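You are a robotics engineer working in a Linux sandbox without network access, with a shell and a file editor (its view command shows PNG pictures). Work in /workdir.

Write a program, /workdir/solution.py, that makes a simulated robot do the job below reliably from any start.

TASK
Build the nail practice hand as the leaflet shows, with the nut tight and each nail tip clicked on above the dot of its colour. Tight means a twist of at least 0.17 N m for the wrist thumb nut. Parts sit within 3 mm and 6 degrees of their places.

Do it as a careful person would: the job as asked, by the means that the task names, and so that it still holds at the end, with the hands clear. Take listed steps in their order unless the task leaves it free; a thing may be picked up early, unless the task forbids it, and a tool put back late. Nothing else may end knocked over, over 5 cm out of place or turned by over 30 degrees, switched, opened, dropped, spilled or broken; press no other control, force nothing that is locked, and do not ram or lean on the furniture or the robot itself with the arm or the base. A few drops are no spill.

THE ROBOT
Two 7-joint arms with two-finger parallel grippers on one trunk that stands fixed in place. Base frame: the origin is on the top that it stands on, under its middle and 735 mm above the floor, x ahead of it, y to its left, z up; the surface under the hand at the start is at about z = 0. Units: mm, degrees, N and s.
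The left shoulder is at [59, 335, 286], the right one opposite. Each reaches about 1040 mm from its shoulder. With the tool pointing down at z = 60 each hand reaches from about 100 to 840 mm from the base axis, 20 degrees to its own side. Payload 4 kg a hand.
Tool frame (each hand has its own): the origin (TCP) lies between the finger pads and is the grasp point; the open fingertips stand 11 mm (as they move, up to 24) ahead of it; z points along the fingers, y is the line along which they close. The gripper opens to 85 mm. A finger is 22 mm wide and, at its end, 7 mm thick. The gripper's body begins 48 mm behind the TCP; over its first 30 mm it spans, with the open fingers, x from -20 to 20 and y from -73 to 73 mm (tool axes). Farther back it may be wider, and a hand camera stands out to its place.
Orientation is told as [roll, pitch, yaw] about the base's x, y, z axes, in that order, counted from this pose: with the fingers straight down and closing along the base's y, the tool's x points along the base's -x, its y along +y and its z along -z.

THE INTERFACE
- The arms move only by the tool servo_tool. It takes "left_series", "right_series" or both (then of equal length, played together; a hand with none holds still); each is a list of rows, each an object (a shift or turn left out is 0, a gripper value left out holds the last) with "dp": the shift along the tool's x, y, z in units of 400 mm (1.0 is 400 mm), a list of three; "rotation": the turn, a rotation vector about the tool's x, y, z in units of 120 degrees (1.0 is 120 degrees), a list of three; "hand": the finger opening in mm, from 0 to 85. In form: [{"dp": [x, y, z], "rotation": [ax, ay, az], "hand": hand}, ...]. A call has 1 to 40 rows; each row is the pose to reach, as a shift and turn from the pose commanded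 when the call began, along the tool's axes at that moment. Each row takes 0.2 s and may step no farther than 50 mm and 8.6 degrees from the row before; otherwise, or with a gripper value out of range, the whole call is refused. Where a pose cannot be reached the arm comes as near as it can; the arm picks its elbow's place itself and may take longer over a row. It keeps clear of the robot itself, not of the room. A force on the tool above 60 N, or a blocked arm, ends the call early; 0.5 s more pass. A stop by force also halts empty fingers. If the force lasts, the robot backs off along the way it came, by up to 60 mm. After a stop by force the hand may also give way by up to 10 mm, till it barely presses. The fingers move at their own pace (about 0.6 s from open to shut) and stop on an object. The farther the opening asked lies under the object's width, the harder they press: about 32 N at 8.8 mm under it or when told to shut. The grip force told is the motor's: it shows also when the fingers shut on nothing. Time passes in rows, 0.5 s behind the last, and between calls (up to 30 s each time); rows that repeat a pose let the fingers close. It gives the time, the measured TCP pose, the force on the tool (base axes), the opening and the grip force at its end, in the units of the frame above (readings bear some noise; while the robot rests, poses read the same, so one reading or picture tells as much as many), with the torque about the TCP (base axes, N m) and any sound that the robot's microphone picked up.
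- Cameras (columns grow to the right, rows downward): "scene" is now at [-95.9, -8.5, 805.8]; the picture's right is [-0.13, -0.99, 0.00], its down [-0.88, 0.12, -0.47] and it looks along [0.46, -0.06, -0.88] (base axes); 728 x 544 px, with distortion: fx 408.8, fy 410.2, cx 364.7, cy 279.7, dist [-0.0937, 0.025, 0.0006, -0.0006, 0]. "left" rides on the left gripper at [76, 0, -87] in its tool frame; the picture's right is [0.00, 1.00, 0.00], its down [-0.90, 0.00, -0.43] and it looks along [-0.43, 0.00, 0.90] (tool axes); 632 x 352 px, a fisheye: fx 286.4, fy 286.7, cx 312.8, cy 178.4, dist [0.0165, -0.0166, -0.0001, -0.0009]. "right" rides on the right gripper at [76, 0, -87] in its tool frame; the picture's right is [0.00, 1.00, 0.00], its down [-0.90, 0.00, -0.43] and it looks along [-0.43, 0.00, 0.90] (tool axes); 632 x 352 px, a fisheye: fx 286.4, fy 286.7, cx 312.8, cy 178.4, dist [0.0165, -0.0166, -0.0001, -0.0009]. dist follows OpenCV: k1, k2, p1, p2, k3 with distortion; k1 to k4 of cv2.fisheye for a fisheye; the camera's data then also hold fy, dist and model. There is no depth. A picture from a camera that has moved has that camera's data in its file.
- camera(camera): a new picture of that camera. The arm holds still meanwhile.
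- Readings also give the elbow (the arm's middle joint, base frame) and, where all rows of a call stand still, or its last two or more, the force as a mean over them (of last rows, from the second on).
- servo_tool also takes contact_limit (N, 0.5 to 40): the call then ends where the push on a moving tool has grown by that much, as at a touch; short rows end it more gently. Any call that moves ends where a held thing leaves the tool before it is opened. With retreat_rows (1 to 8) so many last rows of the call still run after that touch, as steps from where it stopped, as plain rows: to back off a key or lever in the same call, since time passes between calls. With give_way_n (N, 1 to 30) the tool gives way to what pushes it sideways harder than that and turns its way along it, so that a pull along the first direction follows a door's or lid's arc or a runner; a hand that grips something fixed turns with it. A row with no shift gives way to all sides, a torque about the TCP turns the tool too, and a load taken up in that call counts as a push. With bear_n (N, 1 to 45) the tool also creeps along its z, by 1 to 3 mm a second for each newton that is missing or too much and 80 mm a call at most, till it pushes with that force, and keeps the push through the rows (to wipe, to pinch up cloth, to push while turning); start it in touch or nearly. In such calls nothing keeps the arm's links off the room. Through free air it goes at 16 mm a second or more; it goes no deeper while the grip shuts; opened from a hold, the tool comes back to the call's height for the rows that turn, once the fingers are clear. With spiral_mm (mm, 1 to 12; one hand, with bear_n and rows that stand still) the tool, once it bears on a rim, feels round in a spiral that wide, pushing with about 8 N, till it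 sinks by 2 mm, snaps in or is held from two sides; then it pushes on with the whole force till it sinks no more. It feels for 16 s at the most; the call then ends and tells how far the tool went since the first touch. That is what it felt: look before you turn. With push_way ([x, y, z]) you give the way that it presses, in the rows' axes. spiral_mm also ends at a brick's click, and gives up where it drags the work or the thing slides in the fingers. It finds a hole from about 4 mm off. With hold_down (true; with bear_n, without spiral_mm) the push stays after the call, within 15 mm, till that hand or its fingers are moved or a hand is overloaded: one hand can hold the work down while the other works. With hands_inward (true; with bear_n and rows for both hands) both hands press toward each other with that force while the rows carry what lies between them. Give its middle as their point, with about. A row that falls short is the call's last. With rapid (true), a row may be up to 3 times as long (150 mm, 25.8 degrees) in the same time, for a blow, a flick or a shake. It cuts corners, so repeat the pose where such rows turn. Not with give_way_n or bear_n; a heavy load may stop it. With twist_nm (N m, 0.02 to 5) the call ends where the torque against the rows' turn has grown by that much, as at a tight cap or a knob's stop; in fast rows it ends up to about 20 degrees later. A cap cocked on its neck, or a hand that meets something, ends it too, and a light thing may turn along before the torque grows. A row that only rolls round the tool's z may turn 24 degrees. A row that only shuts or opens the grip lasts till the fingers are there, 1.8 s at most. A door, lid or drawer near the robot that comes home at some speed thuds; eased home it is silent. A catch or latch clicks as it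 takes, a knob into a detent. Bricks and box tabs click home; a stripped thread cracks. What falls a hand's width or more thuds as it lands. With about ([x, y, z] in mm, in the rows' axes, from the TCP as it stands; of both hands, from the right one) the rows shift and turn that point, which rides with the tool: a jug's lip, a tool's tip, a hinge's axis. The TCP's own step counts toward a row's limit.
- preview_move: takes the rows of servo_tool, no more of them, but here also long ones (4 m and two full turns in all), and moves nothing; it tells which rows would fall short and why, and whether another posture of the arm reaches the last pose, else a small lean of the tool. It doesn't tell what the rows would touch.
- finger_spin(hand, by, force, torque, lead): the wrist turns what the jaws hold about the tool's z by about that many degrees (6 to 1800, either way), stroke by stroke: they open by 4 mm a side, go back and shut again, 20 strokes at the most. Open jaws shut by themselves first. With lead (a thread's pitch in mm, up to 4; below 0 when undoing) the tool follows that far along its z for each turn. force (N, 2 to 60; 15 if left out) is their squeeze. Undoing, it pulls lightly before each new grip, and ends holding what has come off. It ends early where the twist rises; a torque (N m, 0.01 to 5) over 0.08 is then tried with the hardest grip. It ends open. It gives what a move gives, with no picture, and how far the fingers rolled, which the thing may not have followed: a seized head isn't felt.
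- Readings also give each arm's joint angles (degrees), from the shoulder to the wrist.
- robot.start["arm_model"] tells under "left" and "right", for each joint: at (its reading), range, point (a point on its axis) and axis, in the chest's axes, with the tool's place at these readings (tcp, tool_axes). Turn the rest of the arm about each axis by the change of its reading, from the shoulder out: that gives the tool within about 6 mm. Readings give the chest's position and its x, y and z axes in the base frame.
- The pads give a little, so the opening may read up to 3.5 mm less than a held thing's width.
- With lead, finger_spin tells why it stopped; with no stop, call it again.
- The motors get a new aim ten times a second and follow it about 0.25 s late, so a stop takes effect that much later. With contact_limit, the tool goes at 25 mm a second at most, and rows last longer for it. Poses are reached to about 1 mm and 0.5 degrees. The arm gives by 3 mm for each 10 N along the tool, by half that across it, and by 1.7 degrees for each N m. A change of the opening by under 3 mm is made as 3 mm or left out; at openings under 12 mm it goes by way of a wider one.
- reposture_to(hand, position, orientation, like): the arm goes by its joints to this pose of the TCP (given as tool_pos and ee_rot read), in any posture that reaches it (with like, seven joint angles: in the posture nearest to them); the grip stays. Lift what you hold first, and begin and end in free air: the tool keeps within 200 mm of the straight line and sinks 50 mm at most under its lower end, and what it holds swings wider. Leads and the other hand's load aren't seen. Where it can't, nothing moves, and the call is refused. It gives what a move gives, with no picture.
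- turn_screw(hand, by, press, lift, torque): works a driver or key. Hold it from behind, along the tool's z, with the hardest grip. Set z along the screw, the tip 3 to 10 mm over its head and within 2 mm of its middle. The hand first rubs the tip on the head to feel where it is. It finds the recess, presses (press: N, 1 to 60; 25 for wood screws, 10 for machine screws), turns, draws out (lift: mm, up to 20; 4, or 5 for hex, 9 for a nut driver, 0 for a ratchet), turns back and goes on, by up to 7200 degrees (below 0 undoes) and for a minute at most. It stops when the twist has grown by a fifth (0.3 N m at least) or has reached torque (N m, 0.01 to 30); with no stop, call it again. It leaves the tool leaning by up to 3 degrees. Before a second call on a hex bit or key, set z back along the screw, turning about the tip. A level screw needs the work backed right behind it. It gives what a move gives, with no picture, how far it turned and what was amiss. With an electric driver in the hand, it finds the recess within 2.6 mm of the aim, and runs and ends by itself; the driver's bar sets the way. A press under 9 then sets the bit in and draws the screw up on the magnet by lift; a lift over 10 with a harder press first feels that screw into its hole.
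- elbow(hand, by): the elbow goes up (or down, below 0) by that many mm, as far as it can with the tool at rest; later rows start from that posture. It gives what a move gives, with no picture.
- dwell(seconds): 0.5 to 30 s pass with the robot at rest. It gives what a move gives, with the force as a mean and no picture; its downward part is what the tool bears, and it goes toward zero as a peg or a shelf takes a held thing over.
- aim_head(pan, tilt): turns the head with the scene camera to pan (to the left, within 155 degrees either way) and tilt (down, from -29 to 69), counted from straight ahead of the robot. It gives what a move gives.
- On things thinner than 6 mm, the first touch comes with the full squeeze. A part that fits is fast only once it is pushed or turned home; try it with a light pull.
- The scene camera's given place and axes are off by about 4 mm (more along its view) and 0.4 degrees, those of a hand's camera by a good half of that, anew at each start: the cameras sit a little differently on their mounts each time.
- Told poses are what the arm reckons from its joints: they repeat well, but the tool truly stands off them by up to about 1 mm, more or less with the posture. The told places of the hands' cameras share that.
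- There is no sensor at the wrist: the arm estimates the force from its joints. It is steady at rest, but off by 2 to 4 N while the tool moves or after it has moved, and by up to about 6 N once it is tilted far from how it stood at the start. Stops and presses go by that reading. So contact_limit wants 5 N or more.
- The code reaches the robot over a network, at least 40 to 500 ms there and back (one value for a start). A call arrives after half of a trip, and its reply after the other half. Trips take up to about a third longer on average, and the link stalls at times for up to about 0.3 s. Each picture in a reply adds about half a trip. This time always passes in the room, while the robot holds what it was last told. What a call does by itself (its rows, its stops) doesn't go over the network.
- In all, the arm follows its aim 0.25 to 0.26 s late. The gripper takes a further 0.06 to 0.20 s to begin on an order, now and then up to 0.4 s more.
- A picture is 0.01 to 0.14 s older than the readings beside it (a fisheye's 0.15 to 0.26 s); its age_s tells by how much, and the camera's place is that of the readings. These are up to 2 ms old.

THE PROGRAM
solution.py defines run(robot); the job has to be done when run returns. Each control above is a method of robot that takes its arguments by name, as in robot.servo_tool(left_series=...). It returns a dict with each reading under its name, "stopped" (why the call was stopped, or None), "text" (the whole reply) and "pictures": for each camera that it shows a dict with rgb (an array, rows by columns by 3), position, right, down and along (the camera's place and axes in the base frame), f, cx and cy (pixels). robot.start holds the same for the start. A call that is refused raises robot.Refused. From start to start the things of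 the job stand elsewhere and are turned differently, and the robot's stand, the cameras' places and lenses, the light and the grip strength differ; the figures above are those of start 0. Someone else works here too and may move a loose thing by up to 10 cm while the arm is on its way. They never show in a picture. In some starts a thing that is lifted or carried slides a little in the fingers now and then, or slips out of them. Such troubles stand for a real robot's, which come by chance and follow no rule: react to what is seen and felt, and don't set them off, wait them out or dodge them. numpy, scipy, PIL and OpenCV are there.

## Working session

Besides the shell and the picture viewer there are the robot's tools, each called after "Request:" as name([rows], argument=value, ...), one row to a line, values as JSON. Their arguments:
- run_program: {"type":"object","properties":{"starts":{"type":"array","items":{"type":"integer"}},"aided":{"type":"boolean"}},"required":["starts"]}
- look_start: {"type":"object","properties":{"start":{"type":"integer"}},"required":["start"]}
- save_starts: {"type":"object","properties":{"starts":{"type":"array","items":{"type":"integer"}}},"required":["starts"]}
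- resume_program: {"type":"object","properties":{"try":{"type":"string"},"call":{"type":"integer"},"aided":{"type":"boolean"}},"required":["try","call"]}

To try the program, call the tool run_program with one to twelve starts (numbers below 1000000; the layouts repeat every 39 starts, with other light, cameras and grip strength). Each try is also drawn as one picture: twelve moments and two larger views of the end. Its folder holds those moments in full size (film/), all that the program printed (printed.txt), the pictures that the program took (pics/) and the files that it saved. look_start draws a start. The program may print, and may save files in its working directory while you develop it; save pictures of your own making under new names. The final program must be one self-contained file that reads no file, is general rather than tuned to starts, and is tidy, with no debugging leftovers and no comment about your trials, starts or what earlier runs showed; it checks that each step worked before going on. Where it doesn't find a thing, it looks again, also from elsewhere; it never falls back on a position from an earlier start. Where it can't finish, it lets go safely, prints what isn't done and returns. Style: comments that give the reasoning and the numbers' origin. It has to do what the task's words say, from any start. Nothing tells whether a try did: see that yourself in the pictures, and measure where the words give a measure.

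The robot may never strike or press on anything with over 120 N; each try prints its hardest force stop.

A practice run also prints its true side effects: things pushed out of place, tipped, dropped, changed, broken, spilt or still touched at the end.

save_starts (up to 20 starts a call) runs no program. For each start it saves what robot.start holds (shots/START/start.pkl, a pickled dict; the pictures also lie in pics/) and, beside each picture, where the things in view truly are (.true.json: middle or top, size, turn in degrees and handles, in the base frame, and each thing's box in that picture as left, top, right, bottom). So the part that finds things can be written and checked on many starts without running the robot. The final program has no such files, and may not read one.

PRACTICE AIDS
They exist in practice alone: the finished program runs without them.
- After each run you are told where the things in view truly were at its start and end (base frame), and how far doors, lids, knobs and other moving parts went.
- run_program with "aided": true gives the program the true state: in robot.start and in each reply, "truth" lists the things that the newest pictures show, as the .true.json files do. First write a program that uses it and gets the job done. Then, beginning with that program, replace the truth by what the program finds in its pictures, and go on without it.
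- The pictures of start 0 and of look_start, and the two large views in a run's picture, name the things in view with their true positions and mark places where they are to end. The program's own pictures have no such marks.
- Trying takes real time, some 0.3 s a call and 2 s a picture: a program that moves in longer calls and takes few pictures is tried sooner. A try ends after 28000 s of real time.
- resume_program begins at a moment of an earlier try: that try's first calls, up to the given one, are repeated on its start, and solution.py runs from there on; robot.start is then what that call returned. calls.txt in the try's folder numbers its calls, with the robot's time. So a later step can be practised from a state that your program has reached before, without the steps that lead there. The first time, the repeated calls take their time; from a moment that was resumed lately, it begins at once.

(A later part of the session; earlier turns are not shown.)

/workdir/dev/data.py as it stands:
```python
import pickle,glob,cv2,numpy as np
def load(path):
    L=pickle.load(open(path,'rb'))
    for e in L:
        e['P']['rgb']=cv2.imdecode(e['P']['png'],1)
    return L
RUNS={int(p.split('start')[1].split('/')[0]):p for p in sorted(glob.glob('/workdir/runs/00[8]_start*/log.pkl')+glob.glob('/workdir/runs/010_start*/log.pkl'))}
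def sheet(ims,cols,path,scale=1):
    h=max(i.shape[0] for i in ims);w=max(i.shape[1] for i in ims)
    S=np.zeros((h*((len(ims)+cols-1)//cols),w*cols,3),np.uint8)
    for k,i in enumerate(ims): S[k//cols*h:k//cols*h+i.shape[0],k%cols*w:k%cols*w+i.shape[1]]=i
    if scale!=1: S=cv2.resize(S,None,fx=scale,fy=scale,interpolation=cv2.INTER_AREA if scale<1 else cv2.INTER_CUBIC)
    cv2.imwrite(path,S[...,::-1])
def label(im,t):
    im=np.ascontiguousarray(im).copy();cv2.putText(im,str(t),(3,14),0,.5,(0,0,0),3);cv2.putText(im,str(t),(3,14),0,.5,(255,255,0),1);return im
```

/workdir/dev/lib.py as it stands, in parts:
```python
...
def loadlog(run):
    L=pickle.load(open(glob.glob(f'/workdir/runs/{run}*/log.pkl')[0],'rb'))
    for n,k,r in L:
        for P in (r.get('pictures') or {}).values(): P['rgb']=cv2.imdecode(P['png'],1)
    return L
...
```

View /workdir/start0/pics/000_scene.png

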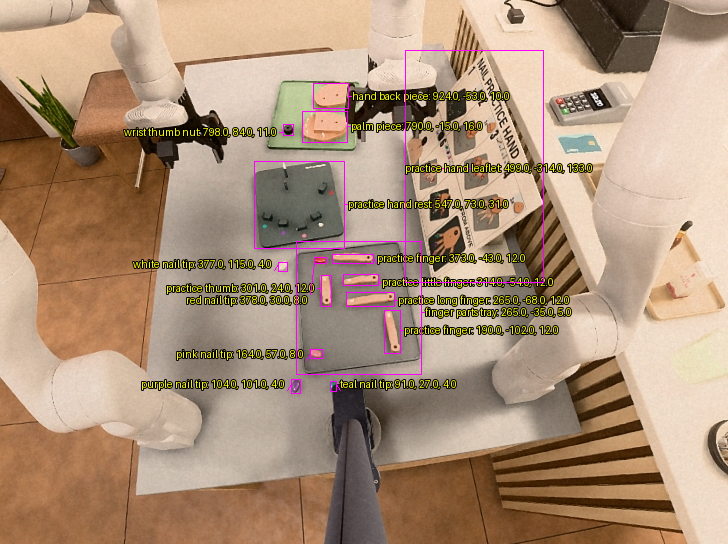

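```bash
cd /workdir; ls runs/019_start10 runs/019_start3; grep -v "stops so far" runs/019_start3/printed.txt | cut -c1-220 | head -120
```

```text
runs/019_start10:
calls.txt
film
film.png
log.pkl
pics
printed.txt
solution.py

runs/019_start3:
calls.txt
film
film.png
log.pkl
pics
printed.txt
solution.py
survey 0.95 {'rest': ('[560.   53.6   0. ] yaw 4.2 tilt 0.0', np.float64(0.96)), 'green tray': ('[848.4 -58.2  -0. ] yaw 1.8 tilt 0.0', np.float64(0.94)), 'grey tray': ('[267.9 -40.6   0. ] yaw 0.0 tilt 0.0', np.float64(
  rest [552.   57.6  -1.5] yaw 4.1 tilt 0.0 0.96 0.87 T[554, 59] z0 yaw 4 tilt 0
  rest [553.5  56.6  -1.7] yaw 4.1 tilt 0.0 0.95 0.77 T[554, 59] z0 yaw 4 tilt 0
  rest [556.6  57.3  -1.7] yaw 4.2 tilt 0.0 0.94 0.80 T[554, 59] z0 yaw 4 tilt 0
  rest [556.5  60.6  -1.5] yaw 4.1 tilt 0.0 0.95 0.81 T[554, 59] z0 yaw 4 tilt 0
mount left 4 [-0.6  2.1 -1.4 -0.1 -0.2 -0.  -2.  -1.7  0. ]
  rest [552.9  59.5  -2. ] yaw 4.4 tilt 0.0 0.97 0.88 T[554, 59] z0 yaw 4 tilt 0
  rest [553.5  58.8  -2.2] yaw 4.4 tilt 0.0 0.98 0.86 T[554, 59] z0 yaw 4 tilt 0
  rest [555.1  59.2  -1.7] yaw 4.5 tilt 0.0 0.97 0.82 T[554, 59] z0 yaw 4 tilt 0
elbow right [  6.4  65.8 -59.   52.3  39.4  81.7  85.5]
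  -> [  6.6  65.5 -58.   52.3  38.6  81.4  85.7]
  rest [555.   60.4  -1.4] yaw 4.5 tilt 0.0 0.96 0.83 T[554, 59] z0 yaw 4 tilt 0
mount right 4 [-1.8  0.1 -2.2 -0.   0.1  0.  -0.9 -0.6 -0.1]
dots [{'red tip': 0.3, 'pink tip': 1.2}, {'white tip': 0.7}, {'red tip': 1.8, 'pink tip': 0.8}, {'purple tip': 0.2}, {'teal tip': 0.2}]
== palm 36
  tray green tray [840.6 -51.2   0.3] yaw 2.0 tilt 0.0 0.98 0.88 T[841, -52] z0 yaw -178 tilt 0
  stock [('nut', [729.0, 167.0], 0.98), ('back', [905.0, -81.0], 0.93), ('palm', [776.0, -85.0], 0.91)] dropped []
  tray grey tray [264.7 -34.8  -5.3] yaw 0.3 tilt 0.0 0.96 0.79 T[265, -35] z0 yaw 180 tilt 0
  stock [('long finger', [265.0, -68.0], 0.98), ('finger', [371.0, -38.0], 0.98), ('red tip', [292.0, 55.0], 0.97), ('thumb', [216.0, -52.0], 0.97), ('little finger', [314.0, -54.0], 0.96), ('finger', [166.0, -61.0], 0.9
search ['teal tip', 'white tip'] 250 [270. -30.   0.] 737
  stock [('long finger', [265.0, -68.0], 0.97), ('red tip', [292.0, 56.0], 0.97), ('little finger', [314.0, -53.0], 0.97), ('purple tip', [238.0, 34.0], 0.96), ('teal tip', [90.0, 37.0], 0.96), ('thumb', [216.0, -52.0], 
search ['white tip'] 250 [390. -30.   0.] 646
  stock [('finger', [371.0, -38.0], 0.98), ('purple tip', [238.0, 34.0], 0.97), ('thumb', [215.0, -52.0], 0.93), ('little finger', [313.0, -54.0], 0.91), ('pink tip', [363.0, 35.0], 0.91), ('finger', [165.0, -61.0], 0.91
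-- slide palm [('right', [-13.0, 20.0])] [775.8 -85.4   4.7] yaw -147.9 tilt 0.0 48
  stock [] dropped []
  located palm [775.4 -85.8   4.4] yaw -178.0 tilt 0.0 0.86 0.73 0.39 T[775, -86] z4 yaw -178 tilt 0
  pressed [ 0.9  0.6 -0.3  0.1 -0.2  0.1] [-1.2 -1.8  5.9]
  slid [ 0.4  0.4  0.   0.   0.  30.1] [-1.4 -1.2  4.2]
  stock [] dropped []
-- mount palm [('left', [122.0, -30.0])] None 60
swing left [450.2 554.4 430.6] [ 793.8 -103.9   76.1] [-12.3  20.3  29.4  60.7  -9.8 101.2  98.3]
  stock [] dropped []
  located palm [776.3 -87.4   4.1] yaw -149.0 tilt 0.0 0.23 0.94 0.51 T[772, -85] z4 yaw -177 tilt 0
Planning anew: the palm is not where it was.
search ['palm'] 250 [780. -90.   0.] 737
  stock [('back', [905.0, -82.0], 0.93), ('palm', [773.0, -86.0], 0.9)] dropped []
-- slide palm [('right', [-12.0, 20.0])] [772.6 -85.8   4.9] yaw -146.6 tilt 0.0 74
  stock [] dropped []
  located palm [772.4 -85.2   4.2] yaw -176.5 tilt 0.0 0.86 0.73 0.38 T[772, -85] z4 yaw -177 tilt 0
  pressed [0.9 0.5 0.1 0.3 0.1 0.2] [-0.1 -0.9  6.3]
  slid [ 0.1 -0.6  0.   0.   0.  29.8] [-0.7 -1.4  5.2]
  stock [] dropped []
-- mount palm [('left', [123.0, -30.0])] None 89
  stock [] dropped []
  located palm [772.4 -89.    3.1] yaw -150.4 tilt 0.0 0.15 0.93 0.62 T[773, -85] z4 yaw -172 tilt 0
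Planning anew: the palm is not where it was.
search ['palm'] 250 [780. -90.   0.] 737
  stock [('back', [905.0, -82.0], 0.93)] dropped []
search ['palm'] 250 [783.3  13.3   0. ] 681
  stock [] dropped []
search ['palm'] 250 [651.8 -98.2   0. ] 646
  stock [('nut', [731.0, 165.0], 0.98)] dropped []
search ['palm'] 250 [ 690. -180.    0.] 615
  stock [('back', [905.0, -83.0], 0.83)] dropped []
search ['palm'] 250 [ 714. -198.    0.] 613
  stock [('back', [905.0, -83.0], 0.84)] dropped []
search ['palm'] 250 [ 696. -198.    0.] 609
  stock [('back', [905.0, -83.0], 0.83)] dropped []
search ['palm'] 250 [ 750. -240.    0.] 608
swing right [ 450.2 -554.7  430.2] [ 721.9 -191.3  149.1] [-57.1  26.5 -51.6  58.5  21.1 103.6  73.8]
Trying again: the right arm can't get to [ 722. -191.  149.].
survey 0.92 {'rest': ('[559.9  53.7   0. ] yaw 4.2 tilt 0.0', np.float64(0.93)), 'green tray': ('[862.4 -42.5  -0.1] yaw 6.7 tilt 0.0', np.float64(0.96)), 'grey tray': ('[267.3 -40.5   0. ] yaw -0.2 tilt 0.0', np.float64
  rest [554.6  58.9   0.1] yaw 4.2 tilt 0.0 0.97 0.72 T[554, 59] z0 yaw 4 tilt 0
search ['palm'] 250 [785.2 -86.1   0. ] 712
  stock [('back', [922.0, -62.0], 0.93), ('palm', [791.0, -76.0], 0.88)] dropped []
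-- slide palm [('right', [-2.0, 20.0])] [790.8 -50.4   4.6] yaw -152.1 tilt 0.0 133
Trying again: the right arm was stopped on its way: stopped in row 7 (right hand): the force on the tool passed its limit at 86 N (the readings are from after the stop); the commanded pose is now the measured one.
swing right [ 474.6 -506.9  406.7] [ 449.7 -555.   430. ] [-54.   23.8 -49.3  66.   16.1  94.9  63.3]
survey 0.91 {'rest': ('[533.4  80.1   0. ] yaw 2.3 tilt 0.0', np.float64(0.96)), 'green tray': ('[862.4 -41.8  -0.1] yaw 7.0 tilt 0.0', np.float64(0.93)), 'grey tray': ('[267.3 -40.5   0. ] yaw -0.0 tilt 0.0', np.float64
  rest [528.   85.4  -0.2] yaw 2.2 tilt 0.0 0.96 0.83 T[528, 86] z0 yaw 2 tilt 0
-- slide palm [('left', [-62.0, 40.0])] [790.8 -50.4   4.6] yaw -152.1 tilt 0.0 146
  stock [] dropped []
  located palm [790.7 -76.3   4.8] yaw -166.7 tilt 0.0 0.78 0.55 0.37 T[790, -76] z4 yaw -167 tilt 0
  pressed [ 0.7  0.1 -0.7 -0.1 -0.2  0.1] [-1.3 -0.7  4.6]
  slid [ 0.  25.8  0.   0.   0.  14.7] [-1.7 -0.6  2.8]
  stock [('back', [923.0, -61.0], 0.93)] dropped []
-- mount palm [('left', [118.0, -30.0])] None 155
  stock [('palm', [793.0, -52.0], 0.79)] dropped []
  located palm [792.8 -52.1   4.1] yaw -157.5 tilt 0.0 0.79 1.00 0.50 T[792, -52] z4 yaw -157 tilt 0
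  at grip [-0.   0.1 -0.6  0.2  0.2  0.1] [-1.4 -1.1 -0.2]
  gripped 75.1 44.0 [ 0.  -0.4  0.   0.  -0.   0.5] 0.81
  rest [527.1  88.6  -0.4] yaw 2.1 tilt 0.0 0.71 0.28 T[527, 89] z0 yaw 2 tilt 0
  in hand [-0.9  0.1 -0.6] [-0.4  0.2  0.1] 0.76 0.83 0.48 [515.1 131.3  69.1] yaw 2.5 tilt 0.6 T[515, 132] z69 yaw 2 tilt 0
  in hand [-1.   0.1 -0.7] [-0.3  0.3  0. ] 0.76 0.83 0.44 [515.1 131.1  69.1] yaw 2.4 tilt 0.6 T[515, 132] z69 yaw 2 tilt 0
  down 0.3 [-0.2  0.1  0.3 -0.1 -0.4 -0. ] [-3.4  3.4  6.2] [ 0.2 -0.4  0.3]
  rest [527.1  88.5  -0.5] yaw 2.2 tilt 0.0 0.84 0.42 T[527, 89] z0 yaw 2 tilt 0
  sits palm [ 0.1  0.1  0.1 -0.   0.  -0.2] 0.73 0.90 T[514, 135] z14 yaw 2 tilt 0 wanted [513.7 134.5  13.5] yaw 2.2 tilt 0.0
== little finger 177
-- mount little finger [('left', [-90.0, 0.0])] None 177
Trying again: the left arm was stopped on its way: stopped in row 10 (left hand): the force on the tool passed its limit at 64 N (the readings are from after the stop); the commanded pose is now the measured one.
swing left [460.7 521.3 426.5] [449.7 555.  430. ] [-54.2  24.2 -51.6  62.3  20.5 100.5  70.9]
survey 0.52 {'rest': ('[532.6  83.8   0. ] yaw 1.9 tilt 0.0', np.float64(0.87)), 'green tray': ('[863.  -42.7  -0. ] yaw 7.1 tilt 0.0', np.float64(0.95)), 'grey tray': ('[ 38.8 141.5  -0. ] yaw 139.6 tilt 0.0', np.float6
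survey 0.53 {'rest': ('[532.6  83.8   0. ] yaw 1.9 tilt 0.0', np.float64(0.87)), 'green tray': ('[869.8 -41.5   0. ] yaw 7.2 tilt 0.0', np.float64(0.96)), 'grey tray': ('[ 50.3 121.6  -0. ] yaw 49.6 tilt 0.0', np.float64
survey 0.53 {'rest': ('[528.4  83.1  -0. ] yaw 1.9 tilt 0.0', np.float64(0.9)), 'green tray': ('[869.8 -41.5   0. ] yaw 7.2 tilt 0.0', np.float64(0.96)), 'grey tray': ('[ 50.3 121.6  -0. ] yaw 49.6 tilt 0.0', np.float64(
survey 0.53 {'rest': ('[528.4  83.1  -0. ] yaw 1.9 tilt 0.0', np.float64(0.9)), 'green tray': ('[869.8 -41.5   0. ] yaw 7.2 tilt 0.0', np.float64(0.96)), 'grey tray': ('[ 33.5 137.3  -0. ] yaw 139.5 tilt 0.0', np.float64
survey 0.53 {'rest': ('[528.4  83.1  -0. ] yaw 1.9 tilt 0.0', np.float64(0.9)), 'green tray': ('[869.8 -41.5   0. ] yaw 7.2 tilt 0.0', np.float64(0.96)), 'grey tray': ('[ 33.5 137.3  -0. ] yaw 139.5 tilt 0.0', np.float64
Trying again: the leaflet, the rest or a tray is not to be seen.
survey 0.52 {'rest': ('[532.5  84.3   0. ] yaw 2.0 tilt 0.0', np.float64(0.89)), 'green tray': ('[862.8 -41.6  -0. ] yaw 7.2 tilt 0.0', np.float64(0.93)), 'grey tray': ('[ 40.  141.3  -0. ] yaw 140.6 tilt 0.0', np.float6
survey 0.53 {'rest': ('[532.5  84.3   0. ] yaw 2.0 tilt 0.0', np.float64(0.89)), 'green tray': ('[869.6 -41.5  -0. ] yaw 7.2 tilt 0.0', np.float64(0.96)), 'grey tray': ('[ 50.1 121.5  -0. ] yaw 49.6 tilt 0.0', np.float64
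survey 0.53 {'rest': ('[528.3  83.3  -0. ] yaw 1.9 tilt 0.0', np.float64(0.89)), 'green tray': ('[869.6 -41.5  -0. ] yaw 7.2 tilt 0.0', np.float64(0.96)), 'grey tray': ('[ 50.1 121.5  -0. ] yaw 49.6 tilt 0.0', np.float64
survey 0.53 {'rest': ('[528.3  83.3  -0. ] yaw 1.9 tilt 0.0', np.float64(0.89)), 'green tray': ('[869.6 -41.5  -0. ] yaw 7.2 tilt 0.0', np.float64(0.96)), 'grey tray': ('[ 34.8 139.   -0. ] yaw 139.7 tilt 0.0', np.float6
survey 0.53 {'rest': ('[528.3  83.3  -0. ] yaw 1.9 tilt 0.0', np.float64(0.89)), 'green tray': ('[869.6 -41.5  -0. ] yaw 7.2 tilt 0.0', np.float64(0.96)), 'grey tray': ('[ 34.8 139.   -0. ] yaw 139.7 tilt 0.0', np.float6
Trying again: the leaflet, the rest or a tray is not to be seen.
survey 0.52 {'rest': ('[532.6  84.3   0. ] yaw 2.1 tilt 0.0', np.float64(0.88)), 'green tray': ('[862.8 -41.7  -0. ] yaw 7.2 tilt 0.0', np.float64(0.94)), 'grey tray': ('[ 41.  141.2  -0. ] yaw 141.7 tilt 0.0', np.float6
survey 0.53 {'rest': ('[532.6  84.3   0. ] yaw 2.1 tilt 0.0', np.float64(0.88)), 'green tray': ('[869.8 -41.4   0. ] yaw 7.2 tilt 0.0', np.float64(0.96)), 'grey tray': ('[ 42.1 142.9  -0. ] yaw 139.6 tilt 0.0', np.float6
survey 0.53 {'rest': ('[528.5  83.3   0. ] yaw 1.8 tilt 0.0', np.float64(0.88)), 'green tray': ('[869.8 -41.4   0. ] yaw 7.2 tilt 0.0', np.float64(0.96)), 'grey tray': ('[ 34.2 140.3  -0. ] yaw 139.8 tilt 0.0', np.float6
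survey 0.53 {'rest': ('[532.4  83.1   0. ] yaw 1.8 tilt 0.0', np.float64(0.9)), 'green tray': ('[869.8 -41.4   0. ] yaw 7.2 tilt 0.0', np.float64(0.96)), 'grey tray': ('[ 33.2 137.1  -0. ] yaw 139.5 tilt 0.0', np.float64
survey 0.53 {'rest': ('[532.4  83.1   0. ] yaw 1.8 tilt 0.0', np.float64(0.9)), 'green tray': ('[869.8 -41.4   0. ] yaw 7.2 tilt 0.0', np.float64(0.96)), 'grey tray': ('[ 33.2 137.1  -0. ] yaw 139.5 tilt 0.0', np.float64
Trying again: the leaflet, the rest or a tray is not to be seen.
survey 0.52 {'rest': ('[532.5  84.3   0. ] yaw 2.1 tilt 0.0', np.float64(0.88)), 'green tray': ('[863.  -41.7  -0. ] yaw 7.2 tilt 0.0', np.float64(0.94)), 'grey tray': ('[ 41.2 141.1  -0. ] yaw 141.8 tilt 0.0', np.float6
survey 0.53 {'rest': ('[532.5  84.3   0. ] yaw 2.1 tilt 0.0', np.float64(0.88)), 'green tray': ('[869.9 -41.3   0. ] yaw 7.2 tilt 0.0', np.float64(0.95)), 'grey tray': ('[ 42.2 143.   -0. ] yaw 139.6 tilt 0.0', np.float6
survey 0.53 {'rest': ('[528.3  83.1   0. ] yaw 1.9 tilt 0.0', np.float64(0.89)), 'green tray': ('[869.9 -41.3   0. ] yaw 7.2 tilt 0.0', np.float64(0.95)), 'grey tray': ('[ 34.  139.9  -0. ] yaw 139.8 tilt 0.0', np.float6
survey 0.53 {'rest': ('[532.5  83.2   0.1] yaw 1.9 tilt 0.0', np.float64(0.89)), 'green tray': ('[863.9 -44.1  -0. ] yaw 7.0 tilt 0.0', np.float64(0.96)), 'grey tray': ('[ 35. 139.  -0.] yaw 139.7 tilt 0.0', np.float64(0
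survey 0.53 {'rest': ('[532.5  83.2   0.1] yaw 1.9 tilt 0.0', np.float64(0.89)), 'green tray': ('[863.9 -44.1  -0. ] yaw 7.0 tilt 0.0', np.float64(0.96)), 'grey tray': ('[ 35. 139.  -0.] yaw 139.7 tilt 0.0', np.float64(0
Trying again: the leaflet, the rest or a tray is not to be seen.
survey 0.52 {'rest': ('[532.5  84.2   0. ] yaw 2.0 tilt 0.0', np.float64(0.89)), 'green tray': ('[862.7 -41.7  -0. ] yaw 7.2 tilt 0.0', np.float64(0.93)), 'grey tray': ('[ 39.7 141.5  -0. ] yaw 140.1 tilt 0.0', np.float6
survey 0.53 {'rest': ('[532.5  84.2   0. ] yaw 2.0 tilt 0.0', np.float64(0.89)), 'green tray': ('[869.7 -41.5   0. ] yaw 7.2 tilt 0.0', np.float64(0.96)), 'grey tray': ('[ 39.7 141.5  -0. ] yaw 140.1 tilt 0.0', np.float6
survey 0.53 {'rest': ('[528.3  83.2  -0. ] yaw 1.9 tilt 0.0', np.float64(0.89)), 'green tray': ('[869.7 -41.5   0. ] yaw 7.2 tilt 0.0', np.float64(0.96)), 'grey tray': ('[ 39.7 141.5  -0. ] yaw 140.1 tilt 0.0', np.float6
survey 0.53 {'rest': ('[528.3  83.2  -0. ] yaw 1.9 tilt 0.0', np.float64(0.89)), 'green tray': ('[869.7 -41.5   0. ] yaw 7.2 tilt 0.0', np.float64(0.96)), 'grey tray': ('[ 33.5 137.3  -0. ] yaw 139.5 tilt 0.0', np.float6
survey 0.53 {'rest': ('[528.3  83.2  -0. ] yaw 1.9 tilt 0.0', np.float64(0.89)), 'green tray': ('[869.7 -41.5   0. ] yaw 7.2 tilt 0.0', np.float64(0.96)), 'grey tray': ('[ 33.5 137.3  -0. ] yaw 139.5 tilt 0.0', np.float6
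```

```bash
cd /workdir; export OMP_NUM_THREADS=1 OPENBLAS_NUM_THREADS=1; cat > dev/_a.py <<'E'
from lib import *
L=loadlog('019_start3')
for i,(n,k,r) in enumerate(L):
    if 118<=i<=140 or 174<=i<=184:
        if 'refused' in r: print(i,n,'REFUSED',r['refused'][:100]);continue
        if n=='camera': 
            t=[(x['centre'],x['yaw'],x['tilt']) for x in r.get('truth',[]) if 'leaflet' in x['name']];print(i,n,k,t);continue
        s='left' if 'left_series' in k or k.get('hand')=='left' else 'right'
        print(i,n,s,len(k.get(s+'_series',[])),r[s+'_tool_pos'],r[s+'_ee_rot'],np.round(r[s+'_joint angles']).astype(int),np.round(r[s+'_elbow']).astype(int),(r['stopped'] or '')[:70])
E
cd dev; python3 _a.py
```

```text
118 servo_tool left 9 [449.5, 555.2, 429.3] [0.0, 0.3, 120.0] [-53  24 -40  59  15 102  78] [155 467 672] 
119 servo_tool right 1 [451.1, -555.2, 430.2] [-0.1, -0.1, -120.0] [-57  27 -52  58  21 104  74] [ 154 -489  664] 
120 reposture_to right 0 [734.5, -232.0, 240.3] [-5.8, 10.2, 122.9] [  4  51 -21  44  25  80 -76] [ 383 -311  554] stopped (right hand): the force on the tool passed its limit at 93 N (
121 servo_tool right 3 [735.6, -215.9, 219.9] [-4.3, 11.8, 119.6] [  8  53 -17  42  25  80 -81] [ 392 -286  541] stopped in row 3 (right hand): the force on the tool passed its limit 
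122 servo_tool right 20 [489.4, -505.9, 410.5] [0.8, 1.3, -137.1] [-49  26 -47  61  19  98  51] [ 174 -471  666] 
123 servo_tool right 3 [449.1, -553.0, 431.1] [0.2, -0.2, -120.2] [-57  26 -50  59  20 103  74] [ 151 -483  667] 
124 servo_tool right 1 [449.1, -554.2, 430.7] [0.1, -0.3, -120.3] [-57  26 -50  59  20 103  74] [ 151 -484  667] 
125 camera {'camera': 'scene'} []
126 servo_tool left 20 [526.0, 107.8, 143.4] [-0.1, 11.9, 120.0] [ -3  37 -37  96  22  44  18] [312 349 623] 
127 servo_tool left 2 [526.2, 108.2, 143.9] [-0.1, 12.0, 120.1] [ -3  37 -37  96  22  44  18] [311 349 623] 
128 camera {'camera': 'left'} []
129 servo_tool left 11 [769.9, -57.5, 141.3] [-0.1, 25.1, 119.8] [ 16  70 -36  28  21  65  31] [440 227 433] 
130 servo_tool left 1 [768.7, -59.8, 137.4] [-0.1, 25.1, 119.7] [ 16  70 -36  28  21  65  31] [441 226 433] 
131 servo_tool left 2 [768.4, -58.7, 137.7] [0.1, 25.0, 120.3] [ 16  70 -36  28  21  65  31] [440 227 433] 
132 camera {'camera': 'left'} []
133 servo_tool left 20 [534.5, 389.5, 350.2] [0.2, 7.0, 120.3] [-38  27 -44  72  13  85  56] [203 450 663] 
134 servo_tool left 7 [449.1, 555.0, 430.1] [-0.1, 0.1, 119.8] [-54  24 -43  59  17 102  77] [154 470 671] 
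135 servo_tool right 20 [719.9, -145.7, 259.0] [0.4, 16.6, -171.3] [  5  46 -29  54  27  70 -21] [ 359 -310  581] 
136 servo_tool right 8 [788.2, -72.7, 246.9] [-0.9, 20.5, 178.3] [ 18  60 -23  26  29  78 -30] [ 406 -225  501] stopped in row 7 (right hand): the force on the tool passed its limit 
137 servo_tool right 20 [474.6, -506.9, 406.7] [1.5, 2.9, -126.2] [-54  24 -49  66  16  95  63] [ 151 -469  673] 
138 servo_tool right 1 [474.8, -506.8, 406.5] [1.4, 2.7, -126.3] [-54  24 -49  66  16  95  63] [ 152 -469  672] 
139 reposture_to right 0 [449.4, -554.8, 429.9] [-0.1, 0.0, -120.0] [-47  22 -29  59  11 101  82] [ 161 -447  677] 
140 servo_tool right 1 [449.4, -554.9, 429.8] [-0.1, 0.0, -120.0] [-47  22 -29  59  11 101  82] [ 161 -447  677] 
174 servo_tool left 3 [503.9, 116.8, 46.3] [-0.1, -29.9, 91.6] [ 23  60 -33  76  48  82  20] [397 194 497] 
175 servo_tool left 4 [504.7, 116.1, 83.4] [0.5, -30.0, 91.3] [ 23  57 -33  74  46  85  23] [388 200 516] 
176 camera {'camera': 'left'} []
177 servo_tool left 10 [352.6, 56.7, 111.3] [3.0, -1.8, 92.9] [ 10  40 -49 107  34  54  12] [321 291 614] stopped in row 10 (left hand): the force on the tool passed its limit 
178 servo_tool left 20 [460.7, 521.3, 426.5] [-1.3, -0.9, 118.5] [-54  24 -52  62  20 100  71] [152 471 672] 
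179 servo_tool left 1 [460.7, 521.2, 426.4] [-1.3, -0.9, 118.5] [-54  24 -52  62  20 100  71] [152 471 672] 
180 reposture_to left 0 [449.4, 554.8, 430.0] [0.3, 0.1, 120.0] [-47  22 -29  59  11 102  82] [162 447 677] 
181 servo_tool left 1 [450.5, 555.0, 429.9] [-0.4, -0.1, 120.0] [-47  22 -29  60  11 101  82] [160 446 678] 
182 camera {'camera': 'scene'} []
183 aim_head right 0 [449.4, -554.9, 429.5] [-0.1, 0.0, -120.0] [-47  22 -29  59  11 101  82] [ 161 -447  677] 
184 camera {'camera': 'scene'} []
```

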